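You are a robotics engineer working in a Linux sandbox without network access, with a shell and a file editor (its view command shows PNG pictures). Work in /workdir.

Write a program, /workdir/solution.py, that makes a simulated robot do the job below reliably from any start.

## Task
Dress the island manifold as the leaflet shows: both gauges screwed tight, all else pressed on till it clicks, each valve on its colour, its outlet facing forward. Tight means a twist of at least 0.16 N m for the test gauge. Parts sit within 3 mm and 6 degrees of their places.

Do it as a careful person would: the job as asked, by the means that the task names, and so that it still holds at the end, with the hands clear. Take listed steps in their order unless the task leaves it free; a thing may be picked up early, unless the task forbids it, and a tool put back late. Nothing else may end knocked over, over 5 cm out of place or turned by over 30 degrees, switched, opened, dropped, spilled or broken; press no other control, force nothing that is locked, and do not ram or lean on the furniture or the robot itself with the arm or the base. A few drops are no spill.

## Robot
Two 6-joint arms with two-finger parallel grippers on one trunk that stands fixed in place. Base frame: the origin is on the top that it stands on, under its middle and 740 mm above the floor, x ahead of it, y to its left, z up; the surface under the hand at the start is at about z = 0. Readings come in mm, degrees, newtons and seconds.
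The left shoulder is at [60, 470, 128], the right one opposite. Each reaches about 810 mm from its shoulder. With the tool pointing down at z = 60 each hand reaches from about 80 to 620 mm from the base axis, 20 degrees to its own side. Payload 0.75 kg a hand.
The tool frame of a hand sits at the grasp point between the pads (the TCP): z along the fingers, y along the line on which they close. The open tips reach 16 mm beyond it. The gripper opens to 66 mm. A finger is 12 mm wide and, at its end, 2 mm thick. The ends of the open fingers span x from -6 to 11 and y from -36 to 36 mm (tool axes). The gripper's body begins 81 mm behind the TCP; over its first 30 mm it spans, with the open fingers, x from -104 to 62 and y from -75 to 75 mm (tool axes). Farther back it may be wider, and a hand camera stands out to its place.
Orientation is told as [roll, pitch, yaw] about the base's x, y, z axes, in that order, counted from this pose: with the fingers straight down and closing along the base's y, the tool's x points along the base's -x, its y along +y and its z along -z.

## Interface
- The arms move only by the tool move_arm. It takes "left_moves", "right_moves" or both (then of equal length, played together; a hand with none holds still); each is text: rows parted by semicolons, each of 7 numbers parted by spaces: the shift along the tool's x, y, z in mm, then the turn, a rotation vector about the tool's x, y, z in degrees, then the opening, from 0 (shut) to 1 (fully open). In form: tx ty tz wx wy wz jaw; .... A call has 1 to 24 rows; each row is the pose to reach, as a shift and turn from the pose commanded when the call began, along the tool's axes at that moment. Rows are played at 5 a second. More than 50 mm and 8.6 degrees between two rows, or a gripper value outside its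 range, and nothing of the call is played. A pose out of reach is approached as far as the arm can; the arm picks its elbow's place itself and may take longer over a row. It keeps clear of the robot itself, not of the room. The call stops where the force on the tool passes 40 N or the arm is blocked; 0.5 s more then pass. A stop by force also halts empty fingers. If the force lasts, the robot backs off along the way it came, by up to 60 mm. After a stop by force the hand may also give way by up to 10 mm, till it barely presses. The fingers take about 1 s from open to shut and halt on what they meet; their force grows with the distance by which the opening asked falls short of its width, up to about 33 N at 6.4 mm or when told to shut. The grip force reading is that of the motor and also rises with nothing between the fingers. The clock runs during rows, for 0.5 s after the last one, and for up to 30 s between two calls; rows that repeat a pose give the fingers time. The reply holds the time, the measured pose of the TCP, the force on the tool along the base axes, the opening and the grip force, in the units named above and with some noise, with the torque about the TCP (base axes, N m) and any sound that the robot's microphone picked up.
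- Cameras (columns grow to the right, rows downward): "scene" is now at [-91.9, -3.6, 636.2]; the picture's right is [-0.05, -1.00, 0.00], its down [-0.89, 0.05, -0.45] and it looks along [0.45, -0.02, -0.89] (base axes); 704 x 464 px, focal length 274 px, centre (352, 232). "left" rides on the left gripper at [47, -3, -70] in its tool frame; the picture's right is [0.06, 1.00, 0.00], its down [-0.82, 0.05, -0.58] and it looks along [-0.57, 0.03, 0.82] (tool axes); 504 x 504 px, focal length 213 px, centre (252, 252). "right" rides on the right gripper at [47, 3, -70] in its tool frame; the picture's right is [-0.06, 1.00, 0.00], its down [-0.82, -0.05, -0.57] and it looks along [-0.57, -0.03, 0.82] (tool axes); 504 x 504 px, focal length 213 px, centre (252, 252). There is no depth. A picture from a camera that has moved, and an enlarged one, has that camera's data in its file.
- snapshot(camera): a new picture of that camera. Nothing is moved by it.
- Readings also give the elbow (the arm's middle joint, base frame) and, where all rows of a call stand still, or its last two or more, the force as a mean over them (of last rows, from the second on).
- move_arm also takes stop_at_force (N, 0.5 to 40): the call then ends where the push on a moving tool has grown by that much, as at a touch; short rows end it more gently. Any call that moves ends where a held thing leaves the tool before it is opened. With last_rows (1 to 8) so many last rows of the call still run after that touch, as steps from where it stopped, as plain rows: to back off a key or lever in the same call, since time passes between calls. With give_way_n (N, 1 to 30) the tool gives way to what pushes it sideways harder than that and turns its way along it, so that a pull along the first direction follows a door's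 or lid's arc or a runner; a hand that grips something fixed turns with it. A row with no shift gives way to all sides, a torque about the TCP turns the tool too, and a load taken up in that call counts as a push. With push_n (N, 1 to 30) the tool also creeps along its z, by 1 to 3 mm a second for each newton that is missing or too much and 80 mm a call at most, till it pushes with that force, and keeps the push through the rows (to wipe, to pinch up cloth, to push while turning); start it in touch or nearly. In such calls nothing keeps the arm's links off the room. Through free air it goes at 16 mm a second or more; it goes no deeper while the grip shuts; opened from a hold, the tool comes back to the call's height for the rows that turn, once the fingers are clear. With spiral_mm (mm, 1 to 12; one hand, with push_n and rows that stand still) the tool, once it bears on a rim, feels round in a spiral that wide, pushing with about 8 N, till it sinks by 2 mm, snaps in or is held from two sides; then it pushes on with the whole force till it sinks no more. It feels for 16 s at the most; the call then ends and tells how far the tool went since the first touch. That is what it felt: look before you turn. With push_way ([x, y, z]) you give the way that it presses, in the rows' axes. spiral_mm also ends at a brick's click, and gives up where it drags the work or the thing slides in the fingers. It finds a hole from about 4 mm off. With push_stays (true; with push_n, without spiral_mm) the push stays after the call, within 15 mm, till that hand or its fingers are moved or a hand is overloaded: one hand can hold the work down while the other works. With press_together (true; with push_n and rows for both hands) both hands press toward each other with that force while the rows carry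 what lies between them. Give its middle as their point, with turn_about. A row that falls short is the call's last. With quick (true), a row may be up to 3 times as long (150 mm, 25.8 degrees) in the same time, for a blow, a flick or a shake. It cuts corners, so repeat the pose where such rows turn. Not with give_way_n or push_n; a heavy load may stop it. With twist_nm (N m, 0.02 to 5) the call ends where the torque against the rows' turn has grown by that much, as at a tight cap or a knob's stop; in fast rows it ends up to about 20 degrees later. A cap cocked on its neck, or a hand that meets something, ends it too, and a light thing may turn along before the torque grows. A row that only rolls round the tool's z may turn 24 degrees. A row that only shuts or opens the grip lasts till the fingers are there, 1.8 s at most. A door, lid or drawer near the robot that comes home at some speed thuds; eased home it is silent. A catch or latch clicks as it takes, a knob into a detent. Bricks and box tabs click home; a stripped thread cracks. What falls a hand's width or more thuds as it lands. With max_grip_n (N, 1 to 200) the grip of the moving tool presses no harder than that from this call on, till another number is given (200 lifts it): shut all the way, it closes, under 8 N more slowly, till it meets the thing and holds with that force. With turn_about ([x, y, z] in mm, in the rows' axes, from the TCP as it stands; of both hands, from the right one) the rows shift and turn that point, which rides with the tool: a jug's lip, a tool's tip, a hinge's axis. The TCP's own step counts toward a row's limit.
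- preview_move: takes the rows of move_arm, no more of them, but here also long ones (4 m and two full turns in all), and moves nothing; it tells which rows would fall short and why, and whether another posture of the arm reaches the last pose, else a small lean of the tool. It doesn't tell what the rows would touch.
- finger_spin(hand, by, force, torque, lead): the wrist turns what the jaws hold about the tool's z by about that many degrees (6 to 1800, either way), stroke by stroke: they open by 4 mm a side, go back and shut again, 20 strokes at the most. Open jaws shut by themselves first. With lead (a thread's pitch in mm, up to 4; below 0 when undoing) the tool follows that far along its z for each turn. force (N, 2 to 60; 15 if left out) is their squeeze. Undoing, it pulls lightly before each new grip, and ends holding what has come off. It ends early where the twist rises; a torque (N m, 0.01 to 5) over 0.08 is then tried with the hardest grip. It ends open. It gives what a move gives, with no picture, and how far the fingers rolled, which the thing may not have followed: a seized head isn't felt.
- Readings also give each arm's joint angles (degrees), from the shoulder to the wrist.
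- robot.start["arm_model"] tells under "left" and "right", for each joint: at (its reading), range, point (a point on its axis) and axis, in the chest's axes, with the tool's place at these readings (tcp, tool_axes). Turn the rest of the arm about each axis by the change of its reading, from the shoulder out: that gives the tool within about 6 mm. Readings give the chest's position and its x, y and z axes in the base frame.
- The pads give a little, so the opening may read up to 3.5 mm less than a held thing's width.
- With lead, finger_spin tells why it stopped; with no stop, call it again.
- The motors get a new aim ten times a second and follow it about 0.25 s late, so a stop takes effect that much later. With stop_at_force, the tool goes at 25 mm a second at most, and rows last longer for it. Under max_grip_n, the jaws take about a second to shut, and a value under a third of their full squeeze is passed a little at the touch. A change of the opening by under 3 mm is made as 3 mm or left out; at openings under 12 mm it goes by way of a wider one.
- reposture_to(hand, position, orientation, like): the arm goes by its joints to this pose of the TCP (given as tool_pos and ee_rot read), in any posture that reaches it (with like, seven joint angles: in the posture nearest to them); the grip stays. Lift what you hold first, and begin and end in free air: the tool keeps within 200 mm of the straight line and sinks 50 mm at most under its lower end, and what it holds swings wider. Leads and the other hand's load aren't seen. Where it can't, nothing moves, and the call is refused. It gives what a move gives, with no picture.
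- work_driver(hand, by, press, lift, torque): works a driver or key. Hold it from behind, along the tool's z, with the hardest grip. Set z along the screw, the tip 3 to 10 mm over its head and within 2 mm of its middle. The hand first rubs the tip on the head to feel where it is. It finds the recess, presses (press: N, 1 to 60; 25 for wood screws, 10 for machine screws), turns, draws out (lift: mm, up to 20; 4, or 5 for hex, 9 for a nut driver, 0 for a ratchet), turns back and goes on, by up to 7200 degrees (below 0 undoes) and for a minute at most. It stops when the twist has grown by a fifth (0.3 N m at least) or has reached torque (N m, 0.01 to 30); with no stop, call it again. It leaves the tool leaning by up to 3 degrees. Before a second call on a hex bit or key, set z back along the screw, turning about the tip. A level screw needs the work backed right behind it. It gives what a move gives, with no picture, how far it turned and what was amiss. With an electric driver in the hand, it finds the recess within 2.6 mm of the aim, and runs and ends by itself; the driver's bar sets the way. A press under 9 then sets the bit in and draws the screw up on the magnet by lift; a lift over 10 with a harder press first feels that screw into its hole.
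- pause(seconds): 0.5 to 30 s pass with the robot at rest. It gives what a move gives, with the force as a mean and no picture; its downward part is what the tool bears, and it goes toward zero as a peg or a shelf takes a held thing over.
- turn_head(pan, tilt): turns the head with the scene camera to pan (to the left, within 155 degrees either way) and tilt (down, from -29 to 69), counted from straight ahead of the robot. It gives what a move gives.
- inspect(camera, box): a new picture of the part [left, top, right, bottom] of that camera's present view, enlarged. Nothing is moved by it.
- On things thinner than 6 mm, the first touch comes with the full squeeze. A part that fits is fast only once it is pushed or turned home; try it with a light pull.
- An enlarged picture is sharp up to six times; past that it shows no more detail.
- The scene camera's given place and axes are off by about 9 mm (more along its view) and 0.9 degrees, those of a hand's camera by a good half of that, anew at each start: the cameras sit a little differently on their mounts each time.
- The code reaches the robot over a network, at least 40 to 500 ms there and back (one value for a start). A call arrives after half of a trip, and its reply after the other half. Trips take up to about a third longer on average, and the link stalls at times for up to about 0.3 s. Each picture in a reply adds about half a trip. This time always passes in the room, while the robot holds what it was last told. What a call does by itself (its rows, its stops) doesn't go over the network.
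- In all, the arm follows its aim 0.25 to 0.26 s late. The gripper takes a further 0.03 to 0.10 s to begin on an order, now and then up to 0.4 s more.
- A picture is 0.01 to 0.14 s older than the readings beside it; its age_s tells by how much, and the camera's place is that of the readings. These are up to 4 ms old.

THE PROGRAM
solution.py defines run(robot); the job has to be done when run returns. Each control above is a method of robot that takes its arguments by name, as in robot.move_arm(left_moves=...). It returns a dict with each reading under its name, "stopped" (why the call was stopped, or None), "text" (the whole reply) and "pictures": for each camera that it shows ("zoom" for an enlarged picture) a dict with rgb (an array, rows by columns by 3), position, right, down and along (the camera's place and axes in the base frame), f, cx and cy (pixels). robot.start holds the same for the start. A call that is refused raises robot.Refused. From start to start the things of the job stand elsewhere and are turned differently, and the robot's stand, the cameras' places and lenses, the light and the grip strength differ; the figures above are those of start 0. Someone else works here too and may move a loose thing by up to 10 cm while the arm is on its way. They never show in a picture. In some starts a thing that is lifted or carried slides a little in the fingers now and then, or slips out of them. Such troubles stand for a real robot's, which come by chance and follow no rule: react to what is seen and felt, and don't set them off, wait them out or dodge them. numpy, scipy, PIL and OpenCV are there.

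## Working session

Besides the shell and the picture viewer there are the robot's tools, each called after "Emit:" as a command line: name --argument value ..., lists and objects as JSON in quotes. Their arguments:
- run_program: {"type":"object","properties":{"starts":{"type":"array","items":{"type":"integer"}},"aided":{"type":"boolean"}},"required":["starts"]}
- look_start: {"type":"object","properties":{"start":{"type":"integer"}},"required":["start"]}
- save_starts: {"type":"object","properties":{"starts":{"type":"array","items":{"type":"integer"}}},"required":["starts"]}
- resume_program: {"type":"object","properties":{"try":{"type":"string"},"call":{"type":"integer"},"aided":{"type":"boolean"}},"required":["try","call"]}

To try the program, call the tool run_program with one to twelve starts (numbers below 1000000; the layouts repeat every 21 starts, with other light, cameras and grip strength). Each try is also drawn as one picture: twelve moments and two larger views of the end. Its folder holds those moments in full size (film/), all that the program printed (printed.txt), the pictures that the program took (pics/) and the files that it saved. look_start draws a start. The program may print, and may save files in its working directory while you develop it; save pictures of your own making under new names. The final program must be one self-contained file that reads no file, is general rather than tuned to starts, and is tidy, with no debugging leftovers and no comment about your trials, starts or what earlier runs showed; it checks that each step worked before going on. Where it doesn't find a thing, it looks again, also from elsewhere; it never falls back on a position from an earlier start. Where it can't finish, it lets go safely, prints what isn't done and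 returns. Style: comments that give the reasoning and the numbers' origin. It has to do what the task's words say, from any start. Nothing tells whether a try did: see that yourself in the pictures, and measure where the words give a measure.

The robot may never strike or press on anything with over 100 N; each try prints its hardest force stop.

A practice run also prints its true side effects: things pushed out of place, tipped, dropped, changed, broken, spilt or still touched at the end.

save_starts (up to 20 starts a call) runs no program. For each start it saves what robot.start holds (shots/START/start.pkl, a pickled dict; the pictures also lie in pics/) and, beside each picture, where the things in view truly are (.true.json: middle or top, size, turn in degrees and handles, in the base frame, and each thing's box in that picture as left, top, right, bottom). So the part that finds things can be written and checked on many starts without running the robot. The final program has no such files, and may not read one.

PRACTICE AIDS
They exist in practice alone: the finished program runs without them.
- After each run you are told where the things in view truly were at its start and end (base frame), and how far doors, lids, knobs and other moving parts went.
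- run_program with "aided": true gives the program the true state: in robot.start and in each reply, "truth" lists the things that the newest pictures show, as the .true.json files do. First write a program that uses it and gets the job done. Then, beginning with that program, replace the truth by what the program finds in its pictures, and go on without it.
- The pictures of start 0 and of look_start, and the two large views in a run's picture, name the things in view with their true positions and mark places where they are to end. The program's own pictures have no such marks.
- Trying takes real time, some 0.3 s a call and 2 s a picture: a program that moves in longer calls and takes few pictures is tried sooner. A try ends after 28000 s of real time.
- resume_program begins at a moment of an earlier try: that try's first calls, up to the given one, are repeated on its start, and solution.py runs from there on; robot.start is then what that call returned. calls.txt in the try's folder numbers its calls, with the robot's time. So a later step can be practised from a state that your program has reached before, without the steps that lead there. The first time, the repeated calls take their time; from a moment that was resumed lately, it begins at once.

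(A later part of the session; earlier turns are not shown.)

```bash
cd /workdir; cat src/m_job.py; cat src/l_fit.py
```

```text
# --------------------------------------------------------------------------------------------------
# The job.
# --------------------------------------------------------------------------------------------------

# At most, for one seat in one round: moves, troubles and searches for its part; and in all, returns to a part that is on it.
MOVES, TROUBLES, SEARCHES, MENDS = 30, 7, 3, 3


def last_seat(kind):
    return [seat for seat in SEATS if seat.kind is kind][-1]


def done(world, seat):
    part = world.on_seat(seat)
    return part is not None and part.home and abs(seated_miss(world, part)[5]) < ASKEW


def put_aside(world, part, seat):
    _, _, pose = Planner(world, part, seat).best_put([Pick(0, part.hand, inv(part.grip), part.width)], strict=False)
    if pose is None:
        raise Trouble(f"there is no place to set the {part.kind.name} down")
    set_down(world, part, pose)


def bring_on(world, part, seat):
    """The held part's next stage: its seat, the other hand, or a place where it can be taken better."""
    planner = Planner(world, part, seat)
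    cost, spin = planner.fit()
    pick, pose = planner.handover() if cost > 50 else (Pick(), None)
    if cost < min(pick.cost, 80):
        if not fit_part(world, part, seat, spin):
            put_aside(world, part, seat)                    # a new grip may do better
            raise Trouble(f"the {part.kind.name} doesn't go onto its seat")
    elif pick.cost < 90:
        hand_over(world, part, pick, pose)
    else:
        put_aside(world, part, seat)


def fetch(world, planner, pick, depth=0):
    """Take a part, or first another that is in the way of that."""
    blocker = planner.blocker() if pick.cost > 130 and depth < 2 else None
    if blocker:
        other = Planner(world, blocker, last_seat(blocker.kind))
        fetch(world, other, other.pick_to_move(), depth + 1)
    elif np.isfinite(pick.cost):
        take(world, planner.part, pick)
    else:
        raise Trouble(f"no hand can take the {planner.part.kind.name}")


def search_seat(world, seat):
    """A part that is nowhere on the bench may have stayed on its seat, or slipped onto it."""
    arm = world.arms[int(seat_pose(world, seat)[1, 3] < 0)]
    station = lookout(world, arm, carry(seat_pose(world, seat), 20 * Z), distance=190)
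    if station is not None:
        world.travel(arm, station)
        part = Part(seat.kind, seat_pose(world, seat))
        if sight_seated(world, part, seat, *sight_seat(world, arm, seat, world.manifold)):
            world.parts.append(part)


def start_on(world, seat):
    """With empty hands: take a part for the seat, or first one that would be walled in by then."""
    for part in world.loose:
        planner = Planner(world, part, last_seat(part.kind))
        if part.kind is not seat.kind and not part.cleared:
            if planner.walled_in() and np.isfinite((pick := planner.pick_to_move()).cost) and len(part.failed) < 3:
                return fetch(world, planner, pick)
            part.cleared = True
    planners = [Planner(world, part, seat) for part in world.loose if part.kind is seat.kind]
    pick, planner = min(((planner.pick(), planner) for planner in planners), key=lambda found: found[0].cost)
    return fetch(world, planner, pick)


def next_move(world, seat):
    held, seated = next((part for part in world.parts if part.hand), None), world.on_seat(seat)
    if held and held.kind is seat.kind and not seated:
        bring_on(world, held, seat)
    elif held:
        put_aside(world, held, last_seat(held.kind))
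    elif seated:
        seated.mended += 1
        (turn_seated if seated.kind is GAUGE or seated.home else press_on_top)(world, seated)
    elif world.lost or not any(part.kind is seat.kind for part in world.loose):
        look_again(world)
        if seat.kind in missing(world):
            search_seat(world, seat)
        if not world.on_seat(seat) and not any(part.kind is seat.kind for part in world.loose):
            world.phantoms = []
            raise Trouble(f"no {seat.kind.name} is in sight")
    else:
        start_on(world, seat)


def recover(world):
    """After a mishap: see what the hands still hold, and get them clear of things."""
    reply = world.robot.pause(seconds=1)
    for arm in world.arms:
        arm.note(reply)
        load = world.load(arm)
        if load and not still_held(load):
            world.lose(load)
            load = None
        if world.room(arm, arm.joints[None], world.solids(), arm.gap)[0] < TRAVEL_ROOM or load:
            with contextlib.suppress(Trouble, world.robot.Refused):
                arm.slide(shift(z=20) @ arm.tool if load else arm.tool @ shift(z=-30))


def attempt(world, name, step, *arguments):
    """Run a step, and recover if it fails. A ValueError comes of a fit or a plan that has no solution."""
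    try:
        step(world, *arguments)
        return True
    except (Trouble, world.robot.Refused, ValueError) as trouble:
        print(f"{name}: {trouble}")
        trace("trouble", where=traceback.format_exc())
        recover(world)
        return False


def fill(world, seat):
    troubles = searches = 0
    for _ in range(MOVES):
        seated = world.on_seat(seat)
        searches += not seated and not any(part.kind is seat.kind and not part.seat for part in world.parts)
        if done(world, seat) or troubles >= TROUBLES or searches > SEARCHES or (seated and seated.mended >= MENDS):
            break
        troubles += not attempt(world, seat.name, next_move, seat)


def prepare(world):
    for arm in world.arms:
        world.park(arm)
    for arm in world.arms:
        world.look(arm)                                     # from here the bench fills its picture, and sets its colours
    survey(world, calibrate(world))


def clear_away(world, arm):
    if load := world.load(arm):
        put_aside(world, load, last_seat(load.kind))
    world.park(arm)


def dress(world):
    """Step by step. What a step had to leave is tried again before the next makes it harder to get at, and once more at the end."""
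    for seats in [2 * step for step in STEPS] + [SEATS]:
        for seat in seats:
            if not seat.on or world.on_seat(seat.on):
                fill(world, seat)


def run(robot):
    world = World(robot)
    if any(attempt(world, "measuring", prepare) for _ in range(3)):
        dress(world)
    wind_up(world)


def wind_up(world):
    for arm in world.arms:
        any(attempt(world, f"parking the {arm.name} arm", clear_away, arm) for _ in range(3))
    undone = [seat.name for seat in SEATS if not done(world, seat)]
    print("Not done: " + ", ".join(undone) if undone else "The manifold is dressed.")
# --------------------------------------------------------------------------------------------------
# Fitting a part: lining it up, entering it, and pressing or screwing it home.
# --------------------------------------------------------------------------------------------------

HOVER = 5                       # mm over the rim at which a part is lined up
ENTRY = 5                       # mm; so far in, a part is guided by its seat but doesn't drag yet
SEAL = 12                       # mm; no seal drags so far above home, so what sticks there is caught on the rim
HELD_PUSH = 33                  # N; at about 30 a part begins to slide between the pads
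PITCH, THREAD = 2, 6            # a gauge's thread takes hold 6 mm above home
TIGHT = 0.3                     # N m: the job asks for 0.16, and the wrist's friction may hide 0.1
SCREW_GRIP = 18                 # N; the pads then slip at about 0.5 N m, which spares the thread
STROKE = 150                    # the wrist rolls this far to either side of its middle
ASKEW = 3.5                     # degrees by which a valve may be turned: the job's 6, less what a picture may err by


def sight_seat(world, arm, seat, manifold):
    """Views of a seat from the hand and from the head, and the manifold's pose in this arm's own reckoning.

    A mouth finds its stub from 1.5 mm off at most. The arm isn't that true, but the pictures are, from part to manifold."""
    hand = world.look(arm)
    near = fit_manifold(world, hand, manifold, (4, 2, 1.2, 1), (4, 4, 4, 0.7, 0.7, 0.7))
    head = world.look_scene(carry(seat_pose(world, seat), 10 * Z), (150, 100))
    far = fit_manifold(world, head, world.manifold, (3, 1.5, 1), (3, 3, 3, 0.15, 0.15, 0.15))
    trace("sight", near=(near.share, near.count), far=(far.share, far.count), pose=near.pose, far_pose=far.pose, doubt=near.doubt)
    if near.share < 0.35 or near.count < 60:
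        raise Trouble("the manifold is not where it was")
    if far.share < 0.35 or far.count < 60:
        return [hand], near.pose
    head.pose = near.pose @ inv(far.pose) @ head.pose
    return [hand, head], near.pose


def sight_held(world, part, seat, place, manifold):
    """The manifold's pose, and the step from a place on it to the held part."""
    views, manifold = sight_seat(world, part.hand, seat, manifold)
    if not measure_grip(world, part, views):
        raise Trouble(f"the {part.kind.name} can't be made out in the fingers")
    return manifold, to_step(inv(manifold @ place) @ views[0].tool @ part.grip)


def line_up(world, part, seat, place, manifold):
    """Hold the part over its home at place on the manifold. Returns the manifold's pose and the tool's settled goal."""
    arm, over, goal = part.hand, shift(z=seat.depth + HOVER) @ place, None
    for _ in range(4):
        manifold, miss = sight_held(world, part, seat, over, manifold)
        trace("hover", miss=miss)
        if np.isinf(fitting_cost(world, part, world.manifold[None] @ place)[0]):
            raise Trouble(f"the {part.kind.name} has slid in the fingers")
        settled = goal is not None
        if not settled or norm(miss[:2]) > 0.5 or abs(miss[2]) > 2.5 or norm(miss[3:]) > 1.5:
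            goal = manifold @ over @ inv(part.grip)
            arm.settle(goal, -Z, 0.45, part.grip)
        if settled and norm(miss[:3]) < 2.5:                # so short a step is as sure by the readings as by new pictures
            break
    return manifold, goal


def enter(world, part, seat, place, manifold):
    """Lower the held part onto its seat, ENTRY deep. Returns the manifold's pose in the arm's reckoning, and whether it went on."""
    arm = part.hand
    manifold, goal = line_up(world, part, seat, place, manifold)
    for push in (0, 4):                                     # the arm may trail by 3 mm; a light push makes up for that
        arm.insist(arm.advance(shift(z=-HOVER - ENTRY - 1) @ goal, 3, push))
        if (arm.tool - goal)[2, 3] < 1 - HOVER - ENTRY:
            break
    manifold, miss = sight_held(world, part, seat, shift(z=seat.depth) @ seat.pose, manifold)
    trace("entered", miss=miss, force=arm.force, push=push)
    return manifold, miss[2] < -ENTRY / 2 and norm(miss[:2]) < 2.7          # below the rim and not beside it


def ease_off(arm, tool):
    """Stop pushing or twisting at this pose, but go on bearing down a little: a pull of 5 N may undo a click."""
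    arm.follow(arm.joints_at(shift(z=-2) @ tool), 10, 0 * arm.way)


def press(arm, tool, slack, most, jam=np.inf):
    """Push toward the tool pose, harder and harder, till it clicks, the force reads most, or the tool is slack past that pose.

    The joints may be softer than STIFFNESS says, so the push that is asked may have to be far above the reading.
    False if a push that overcomes the joints' friction leaves the tool more than jam short of the pose."""
    clicks, aside = arm.clicks, np.zeros(2)
    for push in range(6, 75, 4):
        miss = (arm.tool - tool)[:3, 3]
        if miss[2] < -slack:
            break
        if push > 18 and miss[2] > jam:
            return False
        aside -= 0.6 * (miss[:2] - np.clip(miss[:2], -1, 1))
        went = arm.advance(shift(*np.clip(aside, -6, 6), max(miss[2] - 4, 0)) @ tool, 3, push)
        trace("press", push=push, miss=(arm.tool - tool)[:3, 3], force=arm.force, clicks=arm.clicks - clicks, stopped=arm.stopped)
        if arm.clicks > clicks or not went or arm.force[2] > most:
            break
    ease_off(arm, shift(z=(arm.tool - tool)[2, 3]) @ tool)
    return True


def screw(part, height):
    """Screw the held gauge down from so high above home, stroke by stroke. It is tight once a new grip meets the twist again."""
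    arm, due, turned, tight_at = part.hand, 360 * height / PITCH, 0, -np.inf
    while turned < due + 900:
        arm.set_jaw(0, max_grip_n=SCREW_GRIP if turned < due + 300 else 200)
        if not still_held(part):
            return False
        twisted = False
        while not twisted and (left := STROKE - arm.joints[5]) > 10:
            # A stop takes effect late, so the last half turn goes slowly.
            fast = due - 150 - turned
            angle, step = (min(left, fast), 24) if fast > 10 and np.isinf(tight_at) else (min(left, 140), 6)
            rolled, twisted = arm.roll(angle, step, PITCH * angle / 360 * (turned < due + 50), twist_nm=TIGHT)
            turned += max(rolled, 5)
            trace("stroke", turned=turned, force=arm.force, tool=arm.tool, twisted=twisted, gap=arm.gap)
        if twisted and turned - tight_at < 45:
            return True
        tight_at = turned if twisted else tight_at
        arm.set_jaw(part.width + 2 * LEAVE_PLAY + 2)
        arm.roll(min((STROKE - 100 if twisted else -STROKE) - arm.joints[5], -10), 24)
    return False


def straighten(part, angle):
    """Turn the held valve on its stub, bearing down on it. The wrist gives, so it is turned on till its readings say so."""
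    arm, valve = part.hand, part.hand.tool @ part.grip
    lead = left = angle
    for _ in range(5):
        arm.insist(arm.follow(arm.joints_at(shift(z=-4) @ valve @ rot_z(lead) @ inv(part.grip)), 3))
        left = angle - to_step(inv(valve) @ arm.tool @ part.grip)[5]
        trace("straighten", lead=lead, left=left, gap=arm.gap, torque=np.array(LOG[-1][arm.name + "_wrist_torque"]) * 10)
        if abs(left) < 0.8:
            break
        lead += np.clip(left, -3, 3)
    ease_off(arm, arm.tool)


def sight_seated(world, part, seat, views, manifold):
    """Measure how a part sits on a seat, and note that as its pose. False if it isn't there."""
    home, lift = manifold @ seat.pose, manifold @ inv(world.manifold)
    others = placed(world.things(part), lift)
    heights, yaws = grid(np.arange(0, seat.depth, 3), range(0, 360, 10) if part.kind.outlet else [0]).T
    poses, votes = home @ shift(z=heights) @ rot_z(yaws), -0.002 * heights
    for view in views:
        view.uncover()
        view.cover(others + view.screens, -5)
        votes = votes + [evidence(view, *skin_in_view(part.kind.shape, pose, view)[:2])[0].mean() for pose in poses]
    starts = [poses[votes.argmax()]] + [lift @ part.pose] * (part.seat is seat)
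    fit = max((fit_kind(part.kind, start, views, others, home, (1, 1, 4, 2, 2, 8), (4, 2, 1.2, 1)) for start in starts),
              key=lambda found: found.count)
    miss = to_step(inv(home) @ fit.pose)
    trace("seated", kind=part.kind.name, share=fit.share, count=fit.count, miss=miss, doubt=fit.doubt, votes=votes.max())
    if votes.max() < 0.1 or fit.share < 0.35 or fit.count < 30 or norm(miss[:2]) > 4:
        return False
    part.seat, part.pose = seat, seat_pose(world, seat) @ shift(z=max(miss[2], 0)) @ rot_z(miss[5] * bool(part.kind.outlet))
    part.home = part.home and miss[2] < 2.5
    return True


def check_seated(world, part, arm, manifold):
    """See that the part is on its seat, and how. Returns the manifold's pose in the arm's reckoning."""
    views, manifold = sight_seat(world, arm, part.seat, manifold)
    if not sight_seated(world, part, part.seat, views, manifold):
        world.lose(part)
        raise Trouble(f"the {part.kind.name} didn't stay on its seat")
    return manifold


def seated_miss(world, part):
    return to_step(inv(seat_pose(world, part.seat)) @ part.pose)


def drive_home(world, part, seat, tool, clicks):
    """Screw or press the entered part till the tool is at that pose, and let it go. False if it jams on the rim instead."""
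    arm, jams = part.hand, False
    try:
        if part.kind is GAUGE:
            arm.advance(shift(z=THREAD - 1.5) @ tool, 3)
            part.home = screw(part, THREAD)
        else:
            jams = arm.clicks == clicks and not press(arm, tool, 4, HELD_PUSH, SEAL)
            part.home = arm.clicks > clicks
    finally:                                                # whatever else came of it, it is on its seat and must not be pulled at
        if not jams:
            part.seat = seat
            let_go(part, seat_pose(world, seat))
    return not jams


def fit_part(world, part, seat, spin):
    """False if the part doesn't go on as it is held."""
    arm, clicks, manifold, home = part.hand, part.hand.clicks, world.manifold, seat.pose @ spin
    world.travel(arm, arm.joints_at(shift(z=seat.depth + 24) @ manifold @ home @ inv(part.grip)))
    # Should the pictures mislead, the later tries feel round the seat.
    for aside in ((0, 0), (0, 0), (1.2, 0), (-1.2, 0), (0, 1.2), (0, -1.2)):
        manifold, entered = enter(world, part, seat, shift(*aside) @ home, manifold)
        if entered and drive_home(world, part, seat, manifold @ home @ inv(part.grip), clicks):
            check_seated(world, part, arm, manifold)
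            return True
        arm.slide(shift(z=12) @ arm.tool, 5)
    return False


def come_to_seated(world, part, holds, gap, back):
    """Bring the better hand to the best of the holds on a seated part, but back from it. Returns hand, hold and manifold."""
    costs = [rate(world, arm, part.pose @ holds, gap, back, world.solids(part), False) for arm in world.arms]
    choice, index = np.unravel_index(np.argmin(costs), np.shape(costs))
    if np.isinf(costs[choice][index]):
        raise Trouble(f"no hand gets at the {part.kind.name} on its seat")
    arm = world.arms[choice]
    arm.jaw = min(gap / FULL_GAP, 1)
    world.travel(arm, arm.joints_at(part.pose @ holds[index] @ shift(z=-np.broadcast_to(back, len(holds))[index])))
    return arm, holds[index], check_seated(world, part, arm, world.manifold)


def press_on_top(world, part):
    """Press a part home with the fingertips: on a pipe's wall, beside a valve's spindle, or shut on anything else."""
    kind = part.kind
    height, gap = (51.8, 9) if kind.outlet else (kind.length, 17 * (kind in (RED_PIPE, BLUE_PIPE)))
    tilt, spin = grid(span(30, 10), range(0, 360, 15)).T
    holds = shift(z=height) @ rot_z(spin) @ rot_y(180 + tilt) @ shift(-3, 0, -16)
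    arm, hold, manifold = come_to_seated(world, part, holds, gap, 45)
    tool = manifold @ inv(world.manifold) @ part.pose @ hold
    arm.settle(shift(z=kind.length - height + 8) @ tool, -Z, 0.7)
    clicks = arm.clicks
    arm.advance(tool, 4)
    press(arm, shift(z=-seated_miss(world, part)[2]) @ tool, 6, np.inf)
    part.home = arm.clicks > clicks
    arm.slide(shift(z=40) @ arm.tool)
    check_seated(world, part, arm, manifold)


def turn_seated(world, part):
    """Grip a seated part anew: a gauge to screw it on, a valve to turn its outlet forward."""
    grasps = grasps_of(part.kind)
    index = np.flatnonzero(grasps.fits & (grasps.on_hexagon | (part.kind is GAUGE)))
    width = grasps.width[index[0]]
    gap = width + 2 * LEAVE_PLAY + 2
    arm, hold, manifold = come_to_seated(world, part, grasps.holds[index], gap, grasps.back[index])
    pose = manifold @ inv(world.manifold) @ part.pose
    arm.settle(pose @ hold @ shift(z=14 - stand_off(part.kind, hold)), (pose @ hold)[:3, 2], 0.7)
    arm.insist(arm.advance(pose @ hold, 6))
    if not shut_on(part, Pick(0, arm, hold, width, gap), pose):
        raise Trouble(f"the fingers missed the {part.kind.name}")
    miss = seated_miss(world, part)
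    try:
        if part.kind is GAUGE:
            part.home = screw(part, miss[2])
        else:
            straighten(part, -miss[5])
    finally:
        let_go(part, seat_pose(world, part.seat))
    check_seated(world, part, arm, manifold)
```

```bash
cd /workdir/dev; export OMP_NUM_THREADS=1 OPENBLAS_NUM_THREADS=1; python3 build.py rec.py; python3 -c "
import ast;ast.parse(open('/workdir/solution.py').read())"; wc /workdir/solution.py; cat build.py; cat rec.py; cd ..; cat src/i_find.py
```

```text
2543 lines
  2542  16871 135210 /workdir/solution.py
import sys,glob,os
def source(): return '\n\n\n'.join(open(f).read().strip('\n') for f in sorted(glob.glob('/workdir/src/*.py')))+'\n'
if __name__=='__main__':
    s=source()
    for f in sys.argv[1:]: s+='\n\n'+open('/workdir/dev/'+f).read()
    compile(s,'solution.py','exec'); open('/workdir/solution.py','w').write(s); print(len(s.split('\n')),'lines')


# ---- dev recorder
import pickle, time, traceback, sys, builtins
LOG=[]; TRACE=[]; SAID=[]
class Rec:
    def __init__(s,r): s.r=r; s.start=r.start; s.Refused=r.Refused; s.n=0; s.t=r.start['time']; s.np=0; s.w=None
    def __getattr__(s,name):
        def f(**k):
            r=getattr(s.r,name)(**k); s.n+=1; s.t=r.get('time',s.t)
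            e={a:b for a,b in r.items() if a!='pictures'}
            e['pics']={c:{a:b for a,b in p.items() if a!='rgb'} for c,p in r.get('pictures',{}).items()}
            s.np+=len(e['pics']); fr=sys._getframe(1); st=[]
            while fr: st.append(fr.f_code.co_name); fr=fr.f_back
            e.update(n=s.n,name=name,args=k,tag='',stack=st[:st.index('run') if 'run' in st else 6][::-1]); LOG.append(e); return r
        return f
REC=None
def trace(tag,**k): TRACE.append(dict(tag=tag,n=REC.n,t=REC.t,cpu=time.process_time(),**k))
def print(*a): trace('say',text=' '.join(map(str,a))); SAID.append('%d %s'%(REC.n,' '.join(map(str,a))[:110]))
def state(w):
    nm=lambda a:a.name if a else None
    ph=[(k.name,p) for k,p in w.phantoms]
    return pickle.loads(pickle.dumps(dict(arms={a.name:{k:v for k,v in a.__dict__.items() if k!='robot'} for a in w.arms},
        world={k:(ph if k=='phantoms' else v) for k,v in w.__dict__.items() if k not in('robot','arms','parts','overview')},
        parts=[dict(p.__dict__,kind=p.kind.name,seat=SEATS.index(p.seat) if p.seat else None,hand=nm(p.hand),failed=[(a.name,t) for a,t in p.failed]) for p in w.parts])))
def restore(robot,st):
    w=World.__new__(World); w.robot=robot; w.arms=[]; w.parts=[]
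    for n,d in st['arms'].items():
        a=Arm.__new__(Arm); a.__dict__.update(d); a.robot=robot; w.arms.append(a)
    w.__dict__.update(st['world']); A={a.name:a for a in w.arms}; K={k.name:k for k in KINDS}
    w.phantoms=[(K[k],p) for k,p in getattr(w,'phantoms',[])]; w.lost=getattr(w,'lost',[])
    for d in st['parts']:
        p=Part(None,None); p.__dict__.update(d); p.kind=K[d['kind']]; p.seat=None if d['seat'] is None else SEATS[d['seat']]; p.hand=A.get(d['hand'])
        p.failed=[(A[a],t) for a,t in d.get('failed',[])]; w.parts.append(p)
    return w
_view=World.view
def _v(self,camera,picture,pose,screens):
    v=_view(self,camera,picture,pose,screens); v.n=REC.n; trace('view',camera=camera,pose=pose,state=state(self)); return v
World.view=_v
_next=next_move
def next_move(world,seat): trace('move',seat=seat.name,state=state(world)); _next(world,seat)
def _wrap(name):
    f=globals()[name]
    def g(world,part,*a):
        trace('do',what=name,kind=part.kind.name,place=part.place,args=[dict(x._asdict(),arm=x.arm.name) if isinstance(x,Pick) else getattr(x,'name',x) for x in a]); return f(world,part,*a)
    globals()[name]=g
for _n in('take','hand_over','set_down','fit_part','press_on_top','turn_seated'): _wrap(_n)
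_run=run
RESUME=None
def run(robot):
    global REC
    REC=Rec(robot); t0=time.time()
    try:
        if RESUME:
            import base64,zlib
            w=restore(REC,pickle.loads(zlib.decompress(base64.b64decode(RESUME)))); w.look_scene(); dress(w); wind_up(w)
        else: _run(REC)
    except Exception: print('CRASH'); SAID.append(traceback.format_exc()[-600:])
    finally:
        pickle.dump(LOG,open('log.pkl','wb')); pickle.dump(TRACE,open('trace.pkl','wb'))
        pickle.dump({k:(v if k!='pictures' else {c:{a:b for a,b in p.items() if a!='rgb'} for c,p in v.items()}) for k,v in robot.start.items()},open('start.pkl','wb'))
        builtins.print('\n'.join(SAID[-6:])); builtins.print('calls',REC.n,'pics',REC.np,'sim %.0f'%REC.t,'cpu %.0f'%time.process_time(),'real %.0f'%(time.time()-t0))
# --------------------------------------------------------------------------------------------------
# Finding the loose parts.
# --------------------------------------------------------------------------------------------------


def upright(pose):
    return pose[2, 2] > 0.97


def on_end(pose):
    return abs(pose[2, 2]) > 0.97


def level(pose):
    """A round part's pose, spun about its axis so that its y is level: then some of its grasps close level too."""
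    return pose if on_end(pose) else pose @ rot_z(bearing(*pose[2, :2]) + 180)


def in_block(kind, pose):
    return kind in (RED_PIPE, BLUE_PIPE) and upright(pose)


def on_bench(place):
    """On the bench that the arms stand on, whose far edge and ends are measured from pictures."""
    return -120 < place[0] < 650 and abs(place[1]) < 620


def part_skin(kind, pose, view):
    points, materials, area = skin_in_view(kind.shape, pose, view)
    free = points[:, 2] > (BLOCK_TOP if in_block(kind, pose) else -np.inf)
    return points[free], materials[free], area


def support(kind, pose, view, reach=0.0, step=1.0):
    """Slide the part over the bench by up to reach. At the best place: the mm2 that speak for it, those in sight, the pose."""
    points, materials, area = part_skin(kind, pose, view)
    shifts = grid(span(reach, step), span(reach, step), [0])
    votes, shows = evidence(view, points + shifts[:, None], materials)
    best = np.argmax(votes.sum(1) - 0.05 * norm(shifts, axis=1))
    return votes[best].sum() * area, shows[best].sum() * area, shift(*shifts[best]) @ pose


def patches(view, material):
    """The middle pixels of patches of that material which no known thing accounts for."""
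    covered = cv2.dilate(np.isfinite(view.depth).astype(np.uint8), np.ones((2, 2))).repeat(4, 0).repeat(4, 1)
    mask = (LIKELIEST[view.bins] == material) & (EVIDENCE[material, view.bins] > 0.5) & (covered[:view.size[1], :view.size[0]] == 0)
    _, _, stats, middles = cv2.connectedComponentsWithStats(cv2.morphologyEx(mask.astype(np.uint8), cv2.MORPH_OPEN, np.ones((2, 2))))
    places = view.on_level(middles, 20)
    # The smallest mark is a valve's band seen end on, the largest a gauge's dial.
    return [middle for middle, place, area in zip(middles[1:], places[1:], stats[1:, 4])
            if on_bench(place) and area > 12 and 50 < area / view.per_mm(place) ** 2 < 3500]


def most_support(tries):
    return max(tries, key=lambda found: found[0])


def turned_rests(kind, rest, place, yaws):
    """The poses in which a part rests that way with its middle over place. A round part on end looks the same at any yaw."""
    yaws = yaws if kind.outlet or not on_end(rest) else [0]
    return shift(*place[:2]) @ rot_z(yaws) @ shift(*-(rest @ kind.middle)[:2, 3]) @ rest


def explain(kind, view, pixel, material, rests):
    """The pose, among the ways to rest, in which the part has that material at the pixel and suits the picture best."""
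    tries = []
    for rest in rests:
        for pose in turned_rests(kind, rest, view.on_level(pixel[None], (rest @ kind.middle)[2, 3])[0], range(0, 360, 20)):
            points, materials, _ = part_skin(kind, pose, view)
            if np.any(materials == material):
                mark = points[materials == material].mean(0)
                tries.append(support(kind, shift(*(view.on_level(pixel[None], mark[2])[0] - mark)) @ pose, view, 10, 5))
    if not tries:
        return None
    pose = most_support(tries)[2]
    middle = shift(*(pose @ kind.middle)[:2, 3])
    return most_support([support(kind, middle @ rot_z(yaw) @ inv(middle) @ pose, view, 4, 2) for yaw in (0, -7, 7, -14, 14)])


def rested(kind, pose):
    """The pose set right onto the bench, if it is nearly so: the bench is known better than a picture tells height and lean."""
    middle = pose @ kind.middle
    for rest in kind.rests:
        own = middle if kind.outlet or on_end(rest) else level(middle)
        miss = own @ inv(rest @ kind.middle)
        if angle_between(miss[:3, 2], Z) < 10 and abs(middle[2, 3] - (rest @ kind.middle)[2, 3]) < 7:
            turned = rot_z(bearing(*miss[:2, 0])) @ rest
            return shift(*(middle - turned @ kind.middle)[:2, 3]) @ turned
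    return pose


def fit_kind(kind, pose, views, *how):
    """fit_edges for one part. No picture tells how a round part is spun about its axis."""
    return fit_edges([(kind.shape, SAME)], pose, views, *how, spin=bool(kind.outlet))


def fit_resting(kind, pose, views, others, reaches):
    """Fit a part that rests on something: free to slide and turn, but hardly to rise or lean."""
    frame = shift(*(pose @ kind.middle)[:3, 3])
    if in_block(kind, pose):
        others = others + [(BLOCK, shift(*pose[:2, 3]) @ shift(y=PIPE_PITCH / 2))]
    fit = fit_kind(kind, pose, views, others, frame, (8, 8, 1, 1, 1, 12), reaches)
    fit.pose = rested(kind, fit.pose)
    return fit


def fit_any_rest(kind, pose, views, others, reaches):
    """Colours find a part, but may mistake how it rests there: a valve's outlet to the left for one to the right, say.

    So every way that they allow is fitted, and the edges decide; the given pose gives way only to a clearly better one."""
    place, yaws = (pose @ kind.middle)[:3, 3], bearing(*pose[:2, 2]) + np.arange(0, 360, 20)
    tries = [most_support([support(kind, way, views[0], 6, 2) for way in turned_rests(kind, rest, place, yaws)]) for rest in kind.rests]
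    least = max(0.7 * support(kind, pose, views[0])[0], 0)
    fits = [fit_resting(kind, start, views, others, reaches) for start in [pose] + [way for speaks, _, way in tries if speaks > least]]
    return max(fits, key=lambda fit: fit.count * fit.share * (1.2 if fit is fits[0] else 1))


class Candidate:
    """A part that one view suggests, weighed in all views."""

    def __init__(self, kind, pose, views):
        self.kind, self.pose = kind, pose
        self.weigh(views)

    def weigh(self, views):
        place = (self.pose @ self.kind.middle)[:3, 3]
        views = [view for view in views if view.holds(view.project(place), -20)]
        speaks, shows = np.array([support(self.kind, self.pose, view, 3, 3)[:2] for view in views] + [(0, 1)]).T
        sharpness = np.array([min(view.per_mm(place), 1.5) for view in views] + [1])
        self.views = [views[i] for i in np.argsort(-speaks[:-1] * sharpness[:-1])[:3] if speaks[i] > 0]
        self.share = np.sum(speaks * sharpness) / np.sum(shows * sharpness)
        self.area = speaks.max()


def missing(world):
    counts = {kind: sum(seat.kind is kind for seat in SEATS) - sum(part.kind is kind for part in world.parts) for kind in KINDS}
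    return [kind for kind, count in counts.items() if count > 0]


def place_block(world):
    """The block is of the bench's colour, so it is placed by the two pipes in it."""
    feet = [part.pose[:3, 3] for part in world.parts if in_block(part.kind, part.pose) and not part.seat and not part.hand]
    if len(feet) == 2:
        world.block = shift(*np.mean(feet, 0)[:2]) @ rot_z(bearing(*(feet[0] - feet[1])[:2]) + 90)


def find_block(world, view):
    """Without both pipes, only its dark holes and a shade of colour tell the block, which may have been pushed."""
    others = [thing for thing in world.things() if thing[0] is not BLOCK]
    view.cover(others + view.screens, 60)
    top = grid(span(28, 4), span(58, 4), [BLOCK_TOP])
    hole, beside = np.hypot(top[:, 0], np.abs(top[:, 1]) - PIPE_PITCH / 2) < 9, BLOCK_SOLID.distance(top) > 0
    pose = world.block
    for reach, turn, step in ((110, 90, 9), (9, 9, 3)):
        pose = search_bench(view, top, np.where(hole, BLACK, BOARD), np.select([hole, beside], [2, -1], 1), pose, reach, turn, step)
    old, new = (fit_edges([(BLOCK, SAME)], start, [view], others, start, (6, 6, 0.1, 0.1, 0.1, 6), (6, 3, 2)) for start in (world.block, pose))
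    trace("block", old=(old.share, old.count), new=(new.share, new.count), pose=new.pose, before=world.block)
    if new.count > max(1.5 * old.count, 24):
        world.block = flat(new.pose)


def core(kind):
    """Points on a part's axis, well inside of it, as balls."""
    return grid([0], [0], np.linspace(8, kind.length - 8, 5), [0])


def plausible(world, kind, pose):
    """Whether a part can be there: inside of nothing else, not behind the leaflet, and not where it was twice sought in vain."""
    place = (pose @ kind.middle)[:3, 3]
    behind, aside, _ = carry(inv(world.leaflet), place)
    return ((in_block(kind, pose) or clearance(carry_balls(pose[None], core(kind)), world.solids())[0] > 2)
            and not (behind > 0 and abs(aside) < 215)
            and sum(other is kind and norm(place - there) < 25 for other, there in world.phantoms) < 2)


def detect(world, views, unusual=False):
    """Add those of the missing parts that the views show."""
    for view in views:
        view.uncover()
        view.cover(world.things(*world.parts) + view.screens)
        view.cover([(part.kind.shape, part.pose) for part in world.parts], 30)
    # A cap looks much like a piece of a valve, so the first round only takes what accounts for more than a cap can.
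    for least, view in itertools.product((600, 150), views):
        candidates, wanted = [], missing(world)
        for material in {mark for kind in wanted for mark in kind.marks}:
            for pixel, kind in itertools.product(patches(view, material), wanted):
                found = material in kind.marks and explain(kind, view, pixel, material, kind.rests[:None if unusual else kind.usual])
                if found and found[0] > max(least, 0.3 * found[1]):
                    candidates.append(Candidate(kind, found[2], views))
        # The part that accounts for most goes first, and hides its pixels from the smaller ones that might be a piece of it.
        for candidate in sorted(candidates, key=lambda candidate: -candidate.area * candidate.share):
            candidate.weigh(views)
            if candidate.kind in missing(world) and candidate.share > 0.35 and candidate.area * candidate.share > least:
                fit = fit_any_rest(candidate.kind, candidate.pose, candidate.views, world.things(), (5, 3, 2))
                if fit.share > 0.35 and fit.count > 25 and plausible(world, candidate.kind, fit.pose):
                    world.parts.append(Part(candidate.kind, fit.pose))
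                    place_block(world)
                    for other in views:
                        other.cover([(candidate.kind.shape, fit.pose)], 30)


def scene_tiles(world):
    """The bench as the head sees it, enlarged about three times."""
    return [world.look_scene(np.array([x, y, 0.0]), (250, 180)) for x in (130, 450) for y in (400, 0, -400)]


def lookout(world, arm, target, yaws=range(-150, 151, 30), distance=240):
    """The nearest free joint angles from which the hand looks steeply down on target; None if there are none."""
    yaw, tilt = grid(yaws, (-30, -15, 0, 15)).T
    tools = looking_at(arm, target, distance, yaw, tilt)
    joints = arm.joints_at(tools)
    free = (joint_room(joints) > 3) & (world.room(arm, joints, world.solids(), FULL_GAP) > TRAVEL_ROOM + 4)
    cost = np.abs(tilt + 30) + 0.2 * np.abs(joints[:, 5] - arm.joints[5])
    return joints[free][cost[free].argmin()] if free.any() else None


def fit_tumbled(world, kind, spot, views):
    """Fit a part that passes through spot at any slant: the colours suggest a dozen poses, and the edges decide."""
    def ranked(poses):
        votes = [sum(evidence(view, points, materials)[0].sum() * area for view in views
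                     for points, materials, area in [skin_in_view(kind.shape, pose, view)]) for pose in poses]
        return poses[np.argsort(votes)[::-1]]

    for view in views:
        view.uncover()
        view.cover(world.things() + view.screens)
    yaw, tilt, spin, share = grid(range(0, 360, 30), range(0, 181, 30), range(0, 360 if kind.outlet else 1, 60), (0.15, 0.5, 0.85)).T
    poses = ranked(shift(*spot) @ rot_z(yaw) @ rot_y(tilt) @ rot_z(spin) @ shift(z=-share * kind.length))
    nudges, fits = np.r_[np.zeros((1, 6)), np.eye(6), -np.eye(6)] * (1, 1, 1, 2, 2, 4), []
    while len(poses) and len(fits) < 12:
        pose = poses[0]
        poses = poses[(angle_between(poses[:, :3, 2], pose[:3, 2]) > 40) | (bool(kind.outlet) & (poses[:, :3, 0] @ pose[:3, 0] < 0))]
        for size in np.repeat((5, 2.5), 5):
            pose = ranked(pose @ kind.middle @ from_step(size * nudges) @ inv(kind.middle))[0]
        fits.append(fit_kind(kind, pose, views, world.things(), pose @ kind.middle, (4, 4, 4, 10, 10, 15), (5, 3, 2, 1.5)))
    return max(fits, key=lambda fit: fit.count * fit.share)


def stray_spots(world, kind, views):
    """Up to three places in the open where several views have one of the part's colours."""
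    points = grid(range(-20, 640, 7), range(-620, 621, 7), range(10, 110, 7))
    votes = np.max([sum(evidence(view, points, mark)[0] for view in views) for mark in kind.marks], 0)
    points = points[np.argsort(-votes)[:min(np.sum(votes > 1.5), 3000)]]
    points, spots = points[clearance(np.c_[points, 0 * points[:, 0]][:, None], world.solids()) > 4], []
    while len(points) and len(spots) < 3:
        spots.append(points[0])
        points = points[norm(points - points[0], axis=1) > 40]
    return spots


def look_round(world, spot):
    """Close views of a place from all sides that a hand gets to, and one from the head."""
    views = []
    for arm in sorted(world.arms, key=lambda arm: -arm.side * spot[1]):
        for yaw in (-135, -45, 45, 135):
            if len(views) < 4 and (station := lookout(world, arm, spot, (yaw - 15, yaw, yaw + 15), 190)) is not None:
                world.travel(arm, station)
                views.append(world.look(arm))
        world.park(arm)
    return views + [world.look_scene(spot, (120, 90))]


def detect_strays(world, views):
    """A part that fell may lie on the manifold's board, across its tubes or against something else."""
    for view in views:
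        view.uncover()
        view.cover(world.things() + view.screens, 200, BOARD)       # the colours of known things are no sign of it
    for kind in missing(world):
        for spot in stray_spots(world, kind, views):
            if kind in missing(world):
                close = look_round(world, spot)
                fit = fit_tumbled(world, kind, spot, close)
                colours = Candidate(kind, fit.pose, close).share
                trace("stray", kind=kind.name, spot=spot, share=fit.share, count=fit.count, colour=colours, pose=fit.pose, views=len(close))
                if fit.share > 0.4 and fit.count > 50 and colours > 0.35 and plausible(world, kind, fit.pose):
                    world.parts.append(Part(kind, rested(kind, fit.pose)))


def survey(world, views=(), near=()):
    """Look for the missing parts: from the head, then with the hands wherever the head's sight is blocked.

    Parts that were lost near some places may have fallen, and then rest in unusual ways."""
    for arm in world.arms:
        world.park(arm)
        arm.jaw = 1.0                                       # shut fingers would fill much of the hand's picture
    if world.block is not None and sum(in_block(part.kind, part.pose) for part in world.loose) < 2:
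        find_block(world, world.look_scene(world.block[:3, 3], (250, 180)))
    views = scene_tiles(world) + list(views)
    detect(world, views, bool(near))
    round_manifold = carry(world.manifold, [(130, 120, 0), (130, -120, 0), (0, 270, 0), (0, -270, 0), (0, 70, 0), (0, -70, 0)])
    beside = [(x, side * y, 0) for x, y in ((500, 330), (300, 520), (20, 150)) for side in (1, -1)]
    for target in np.array([*near, *round_manifold, *beside]):
        arm = world.arms[int(target[1] < 0)]
        if missing(world) and (station := lookout(world, arm, target)) is not None:
            world.travel(arm, station)
            views.insert(0, world.look(arm))
            detect(world, views[:1], bool(near))
    if missing(world):
        detect(world, views, True)
    if missing(world):
        detect_strays(world, views)


def look_again(world):
    """Find the parts that have gone from their places: first from where the hands are, then all over the bench."""
    near, world.lost = world.lost, []
    views = [world.look(arm) for arm in world.arms if not world.parked(arm)]
    detect(world, views, True)
    if missing(world):
        survey(world, views, near)
```

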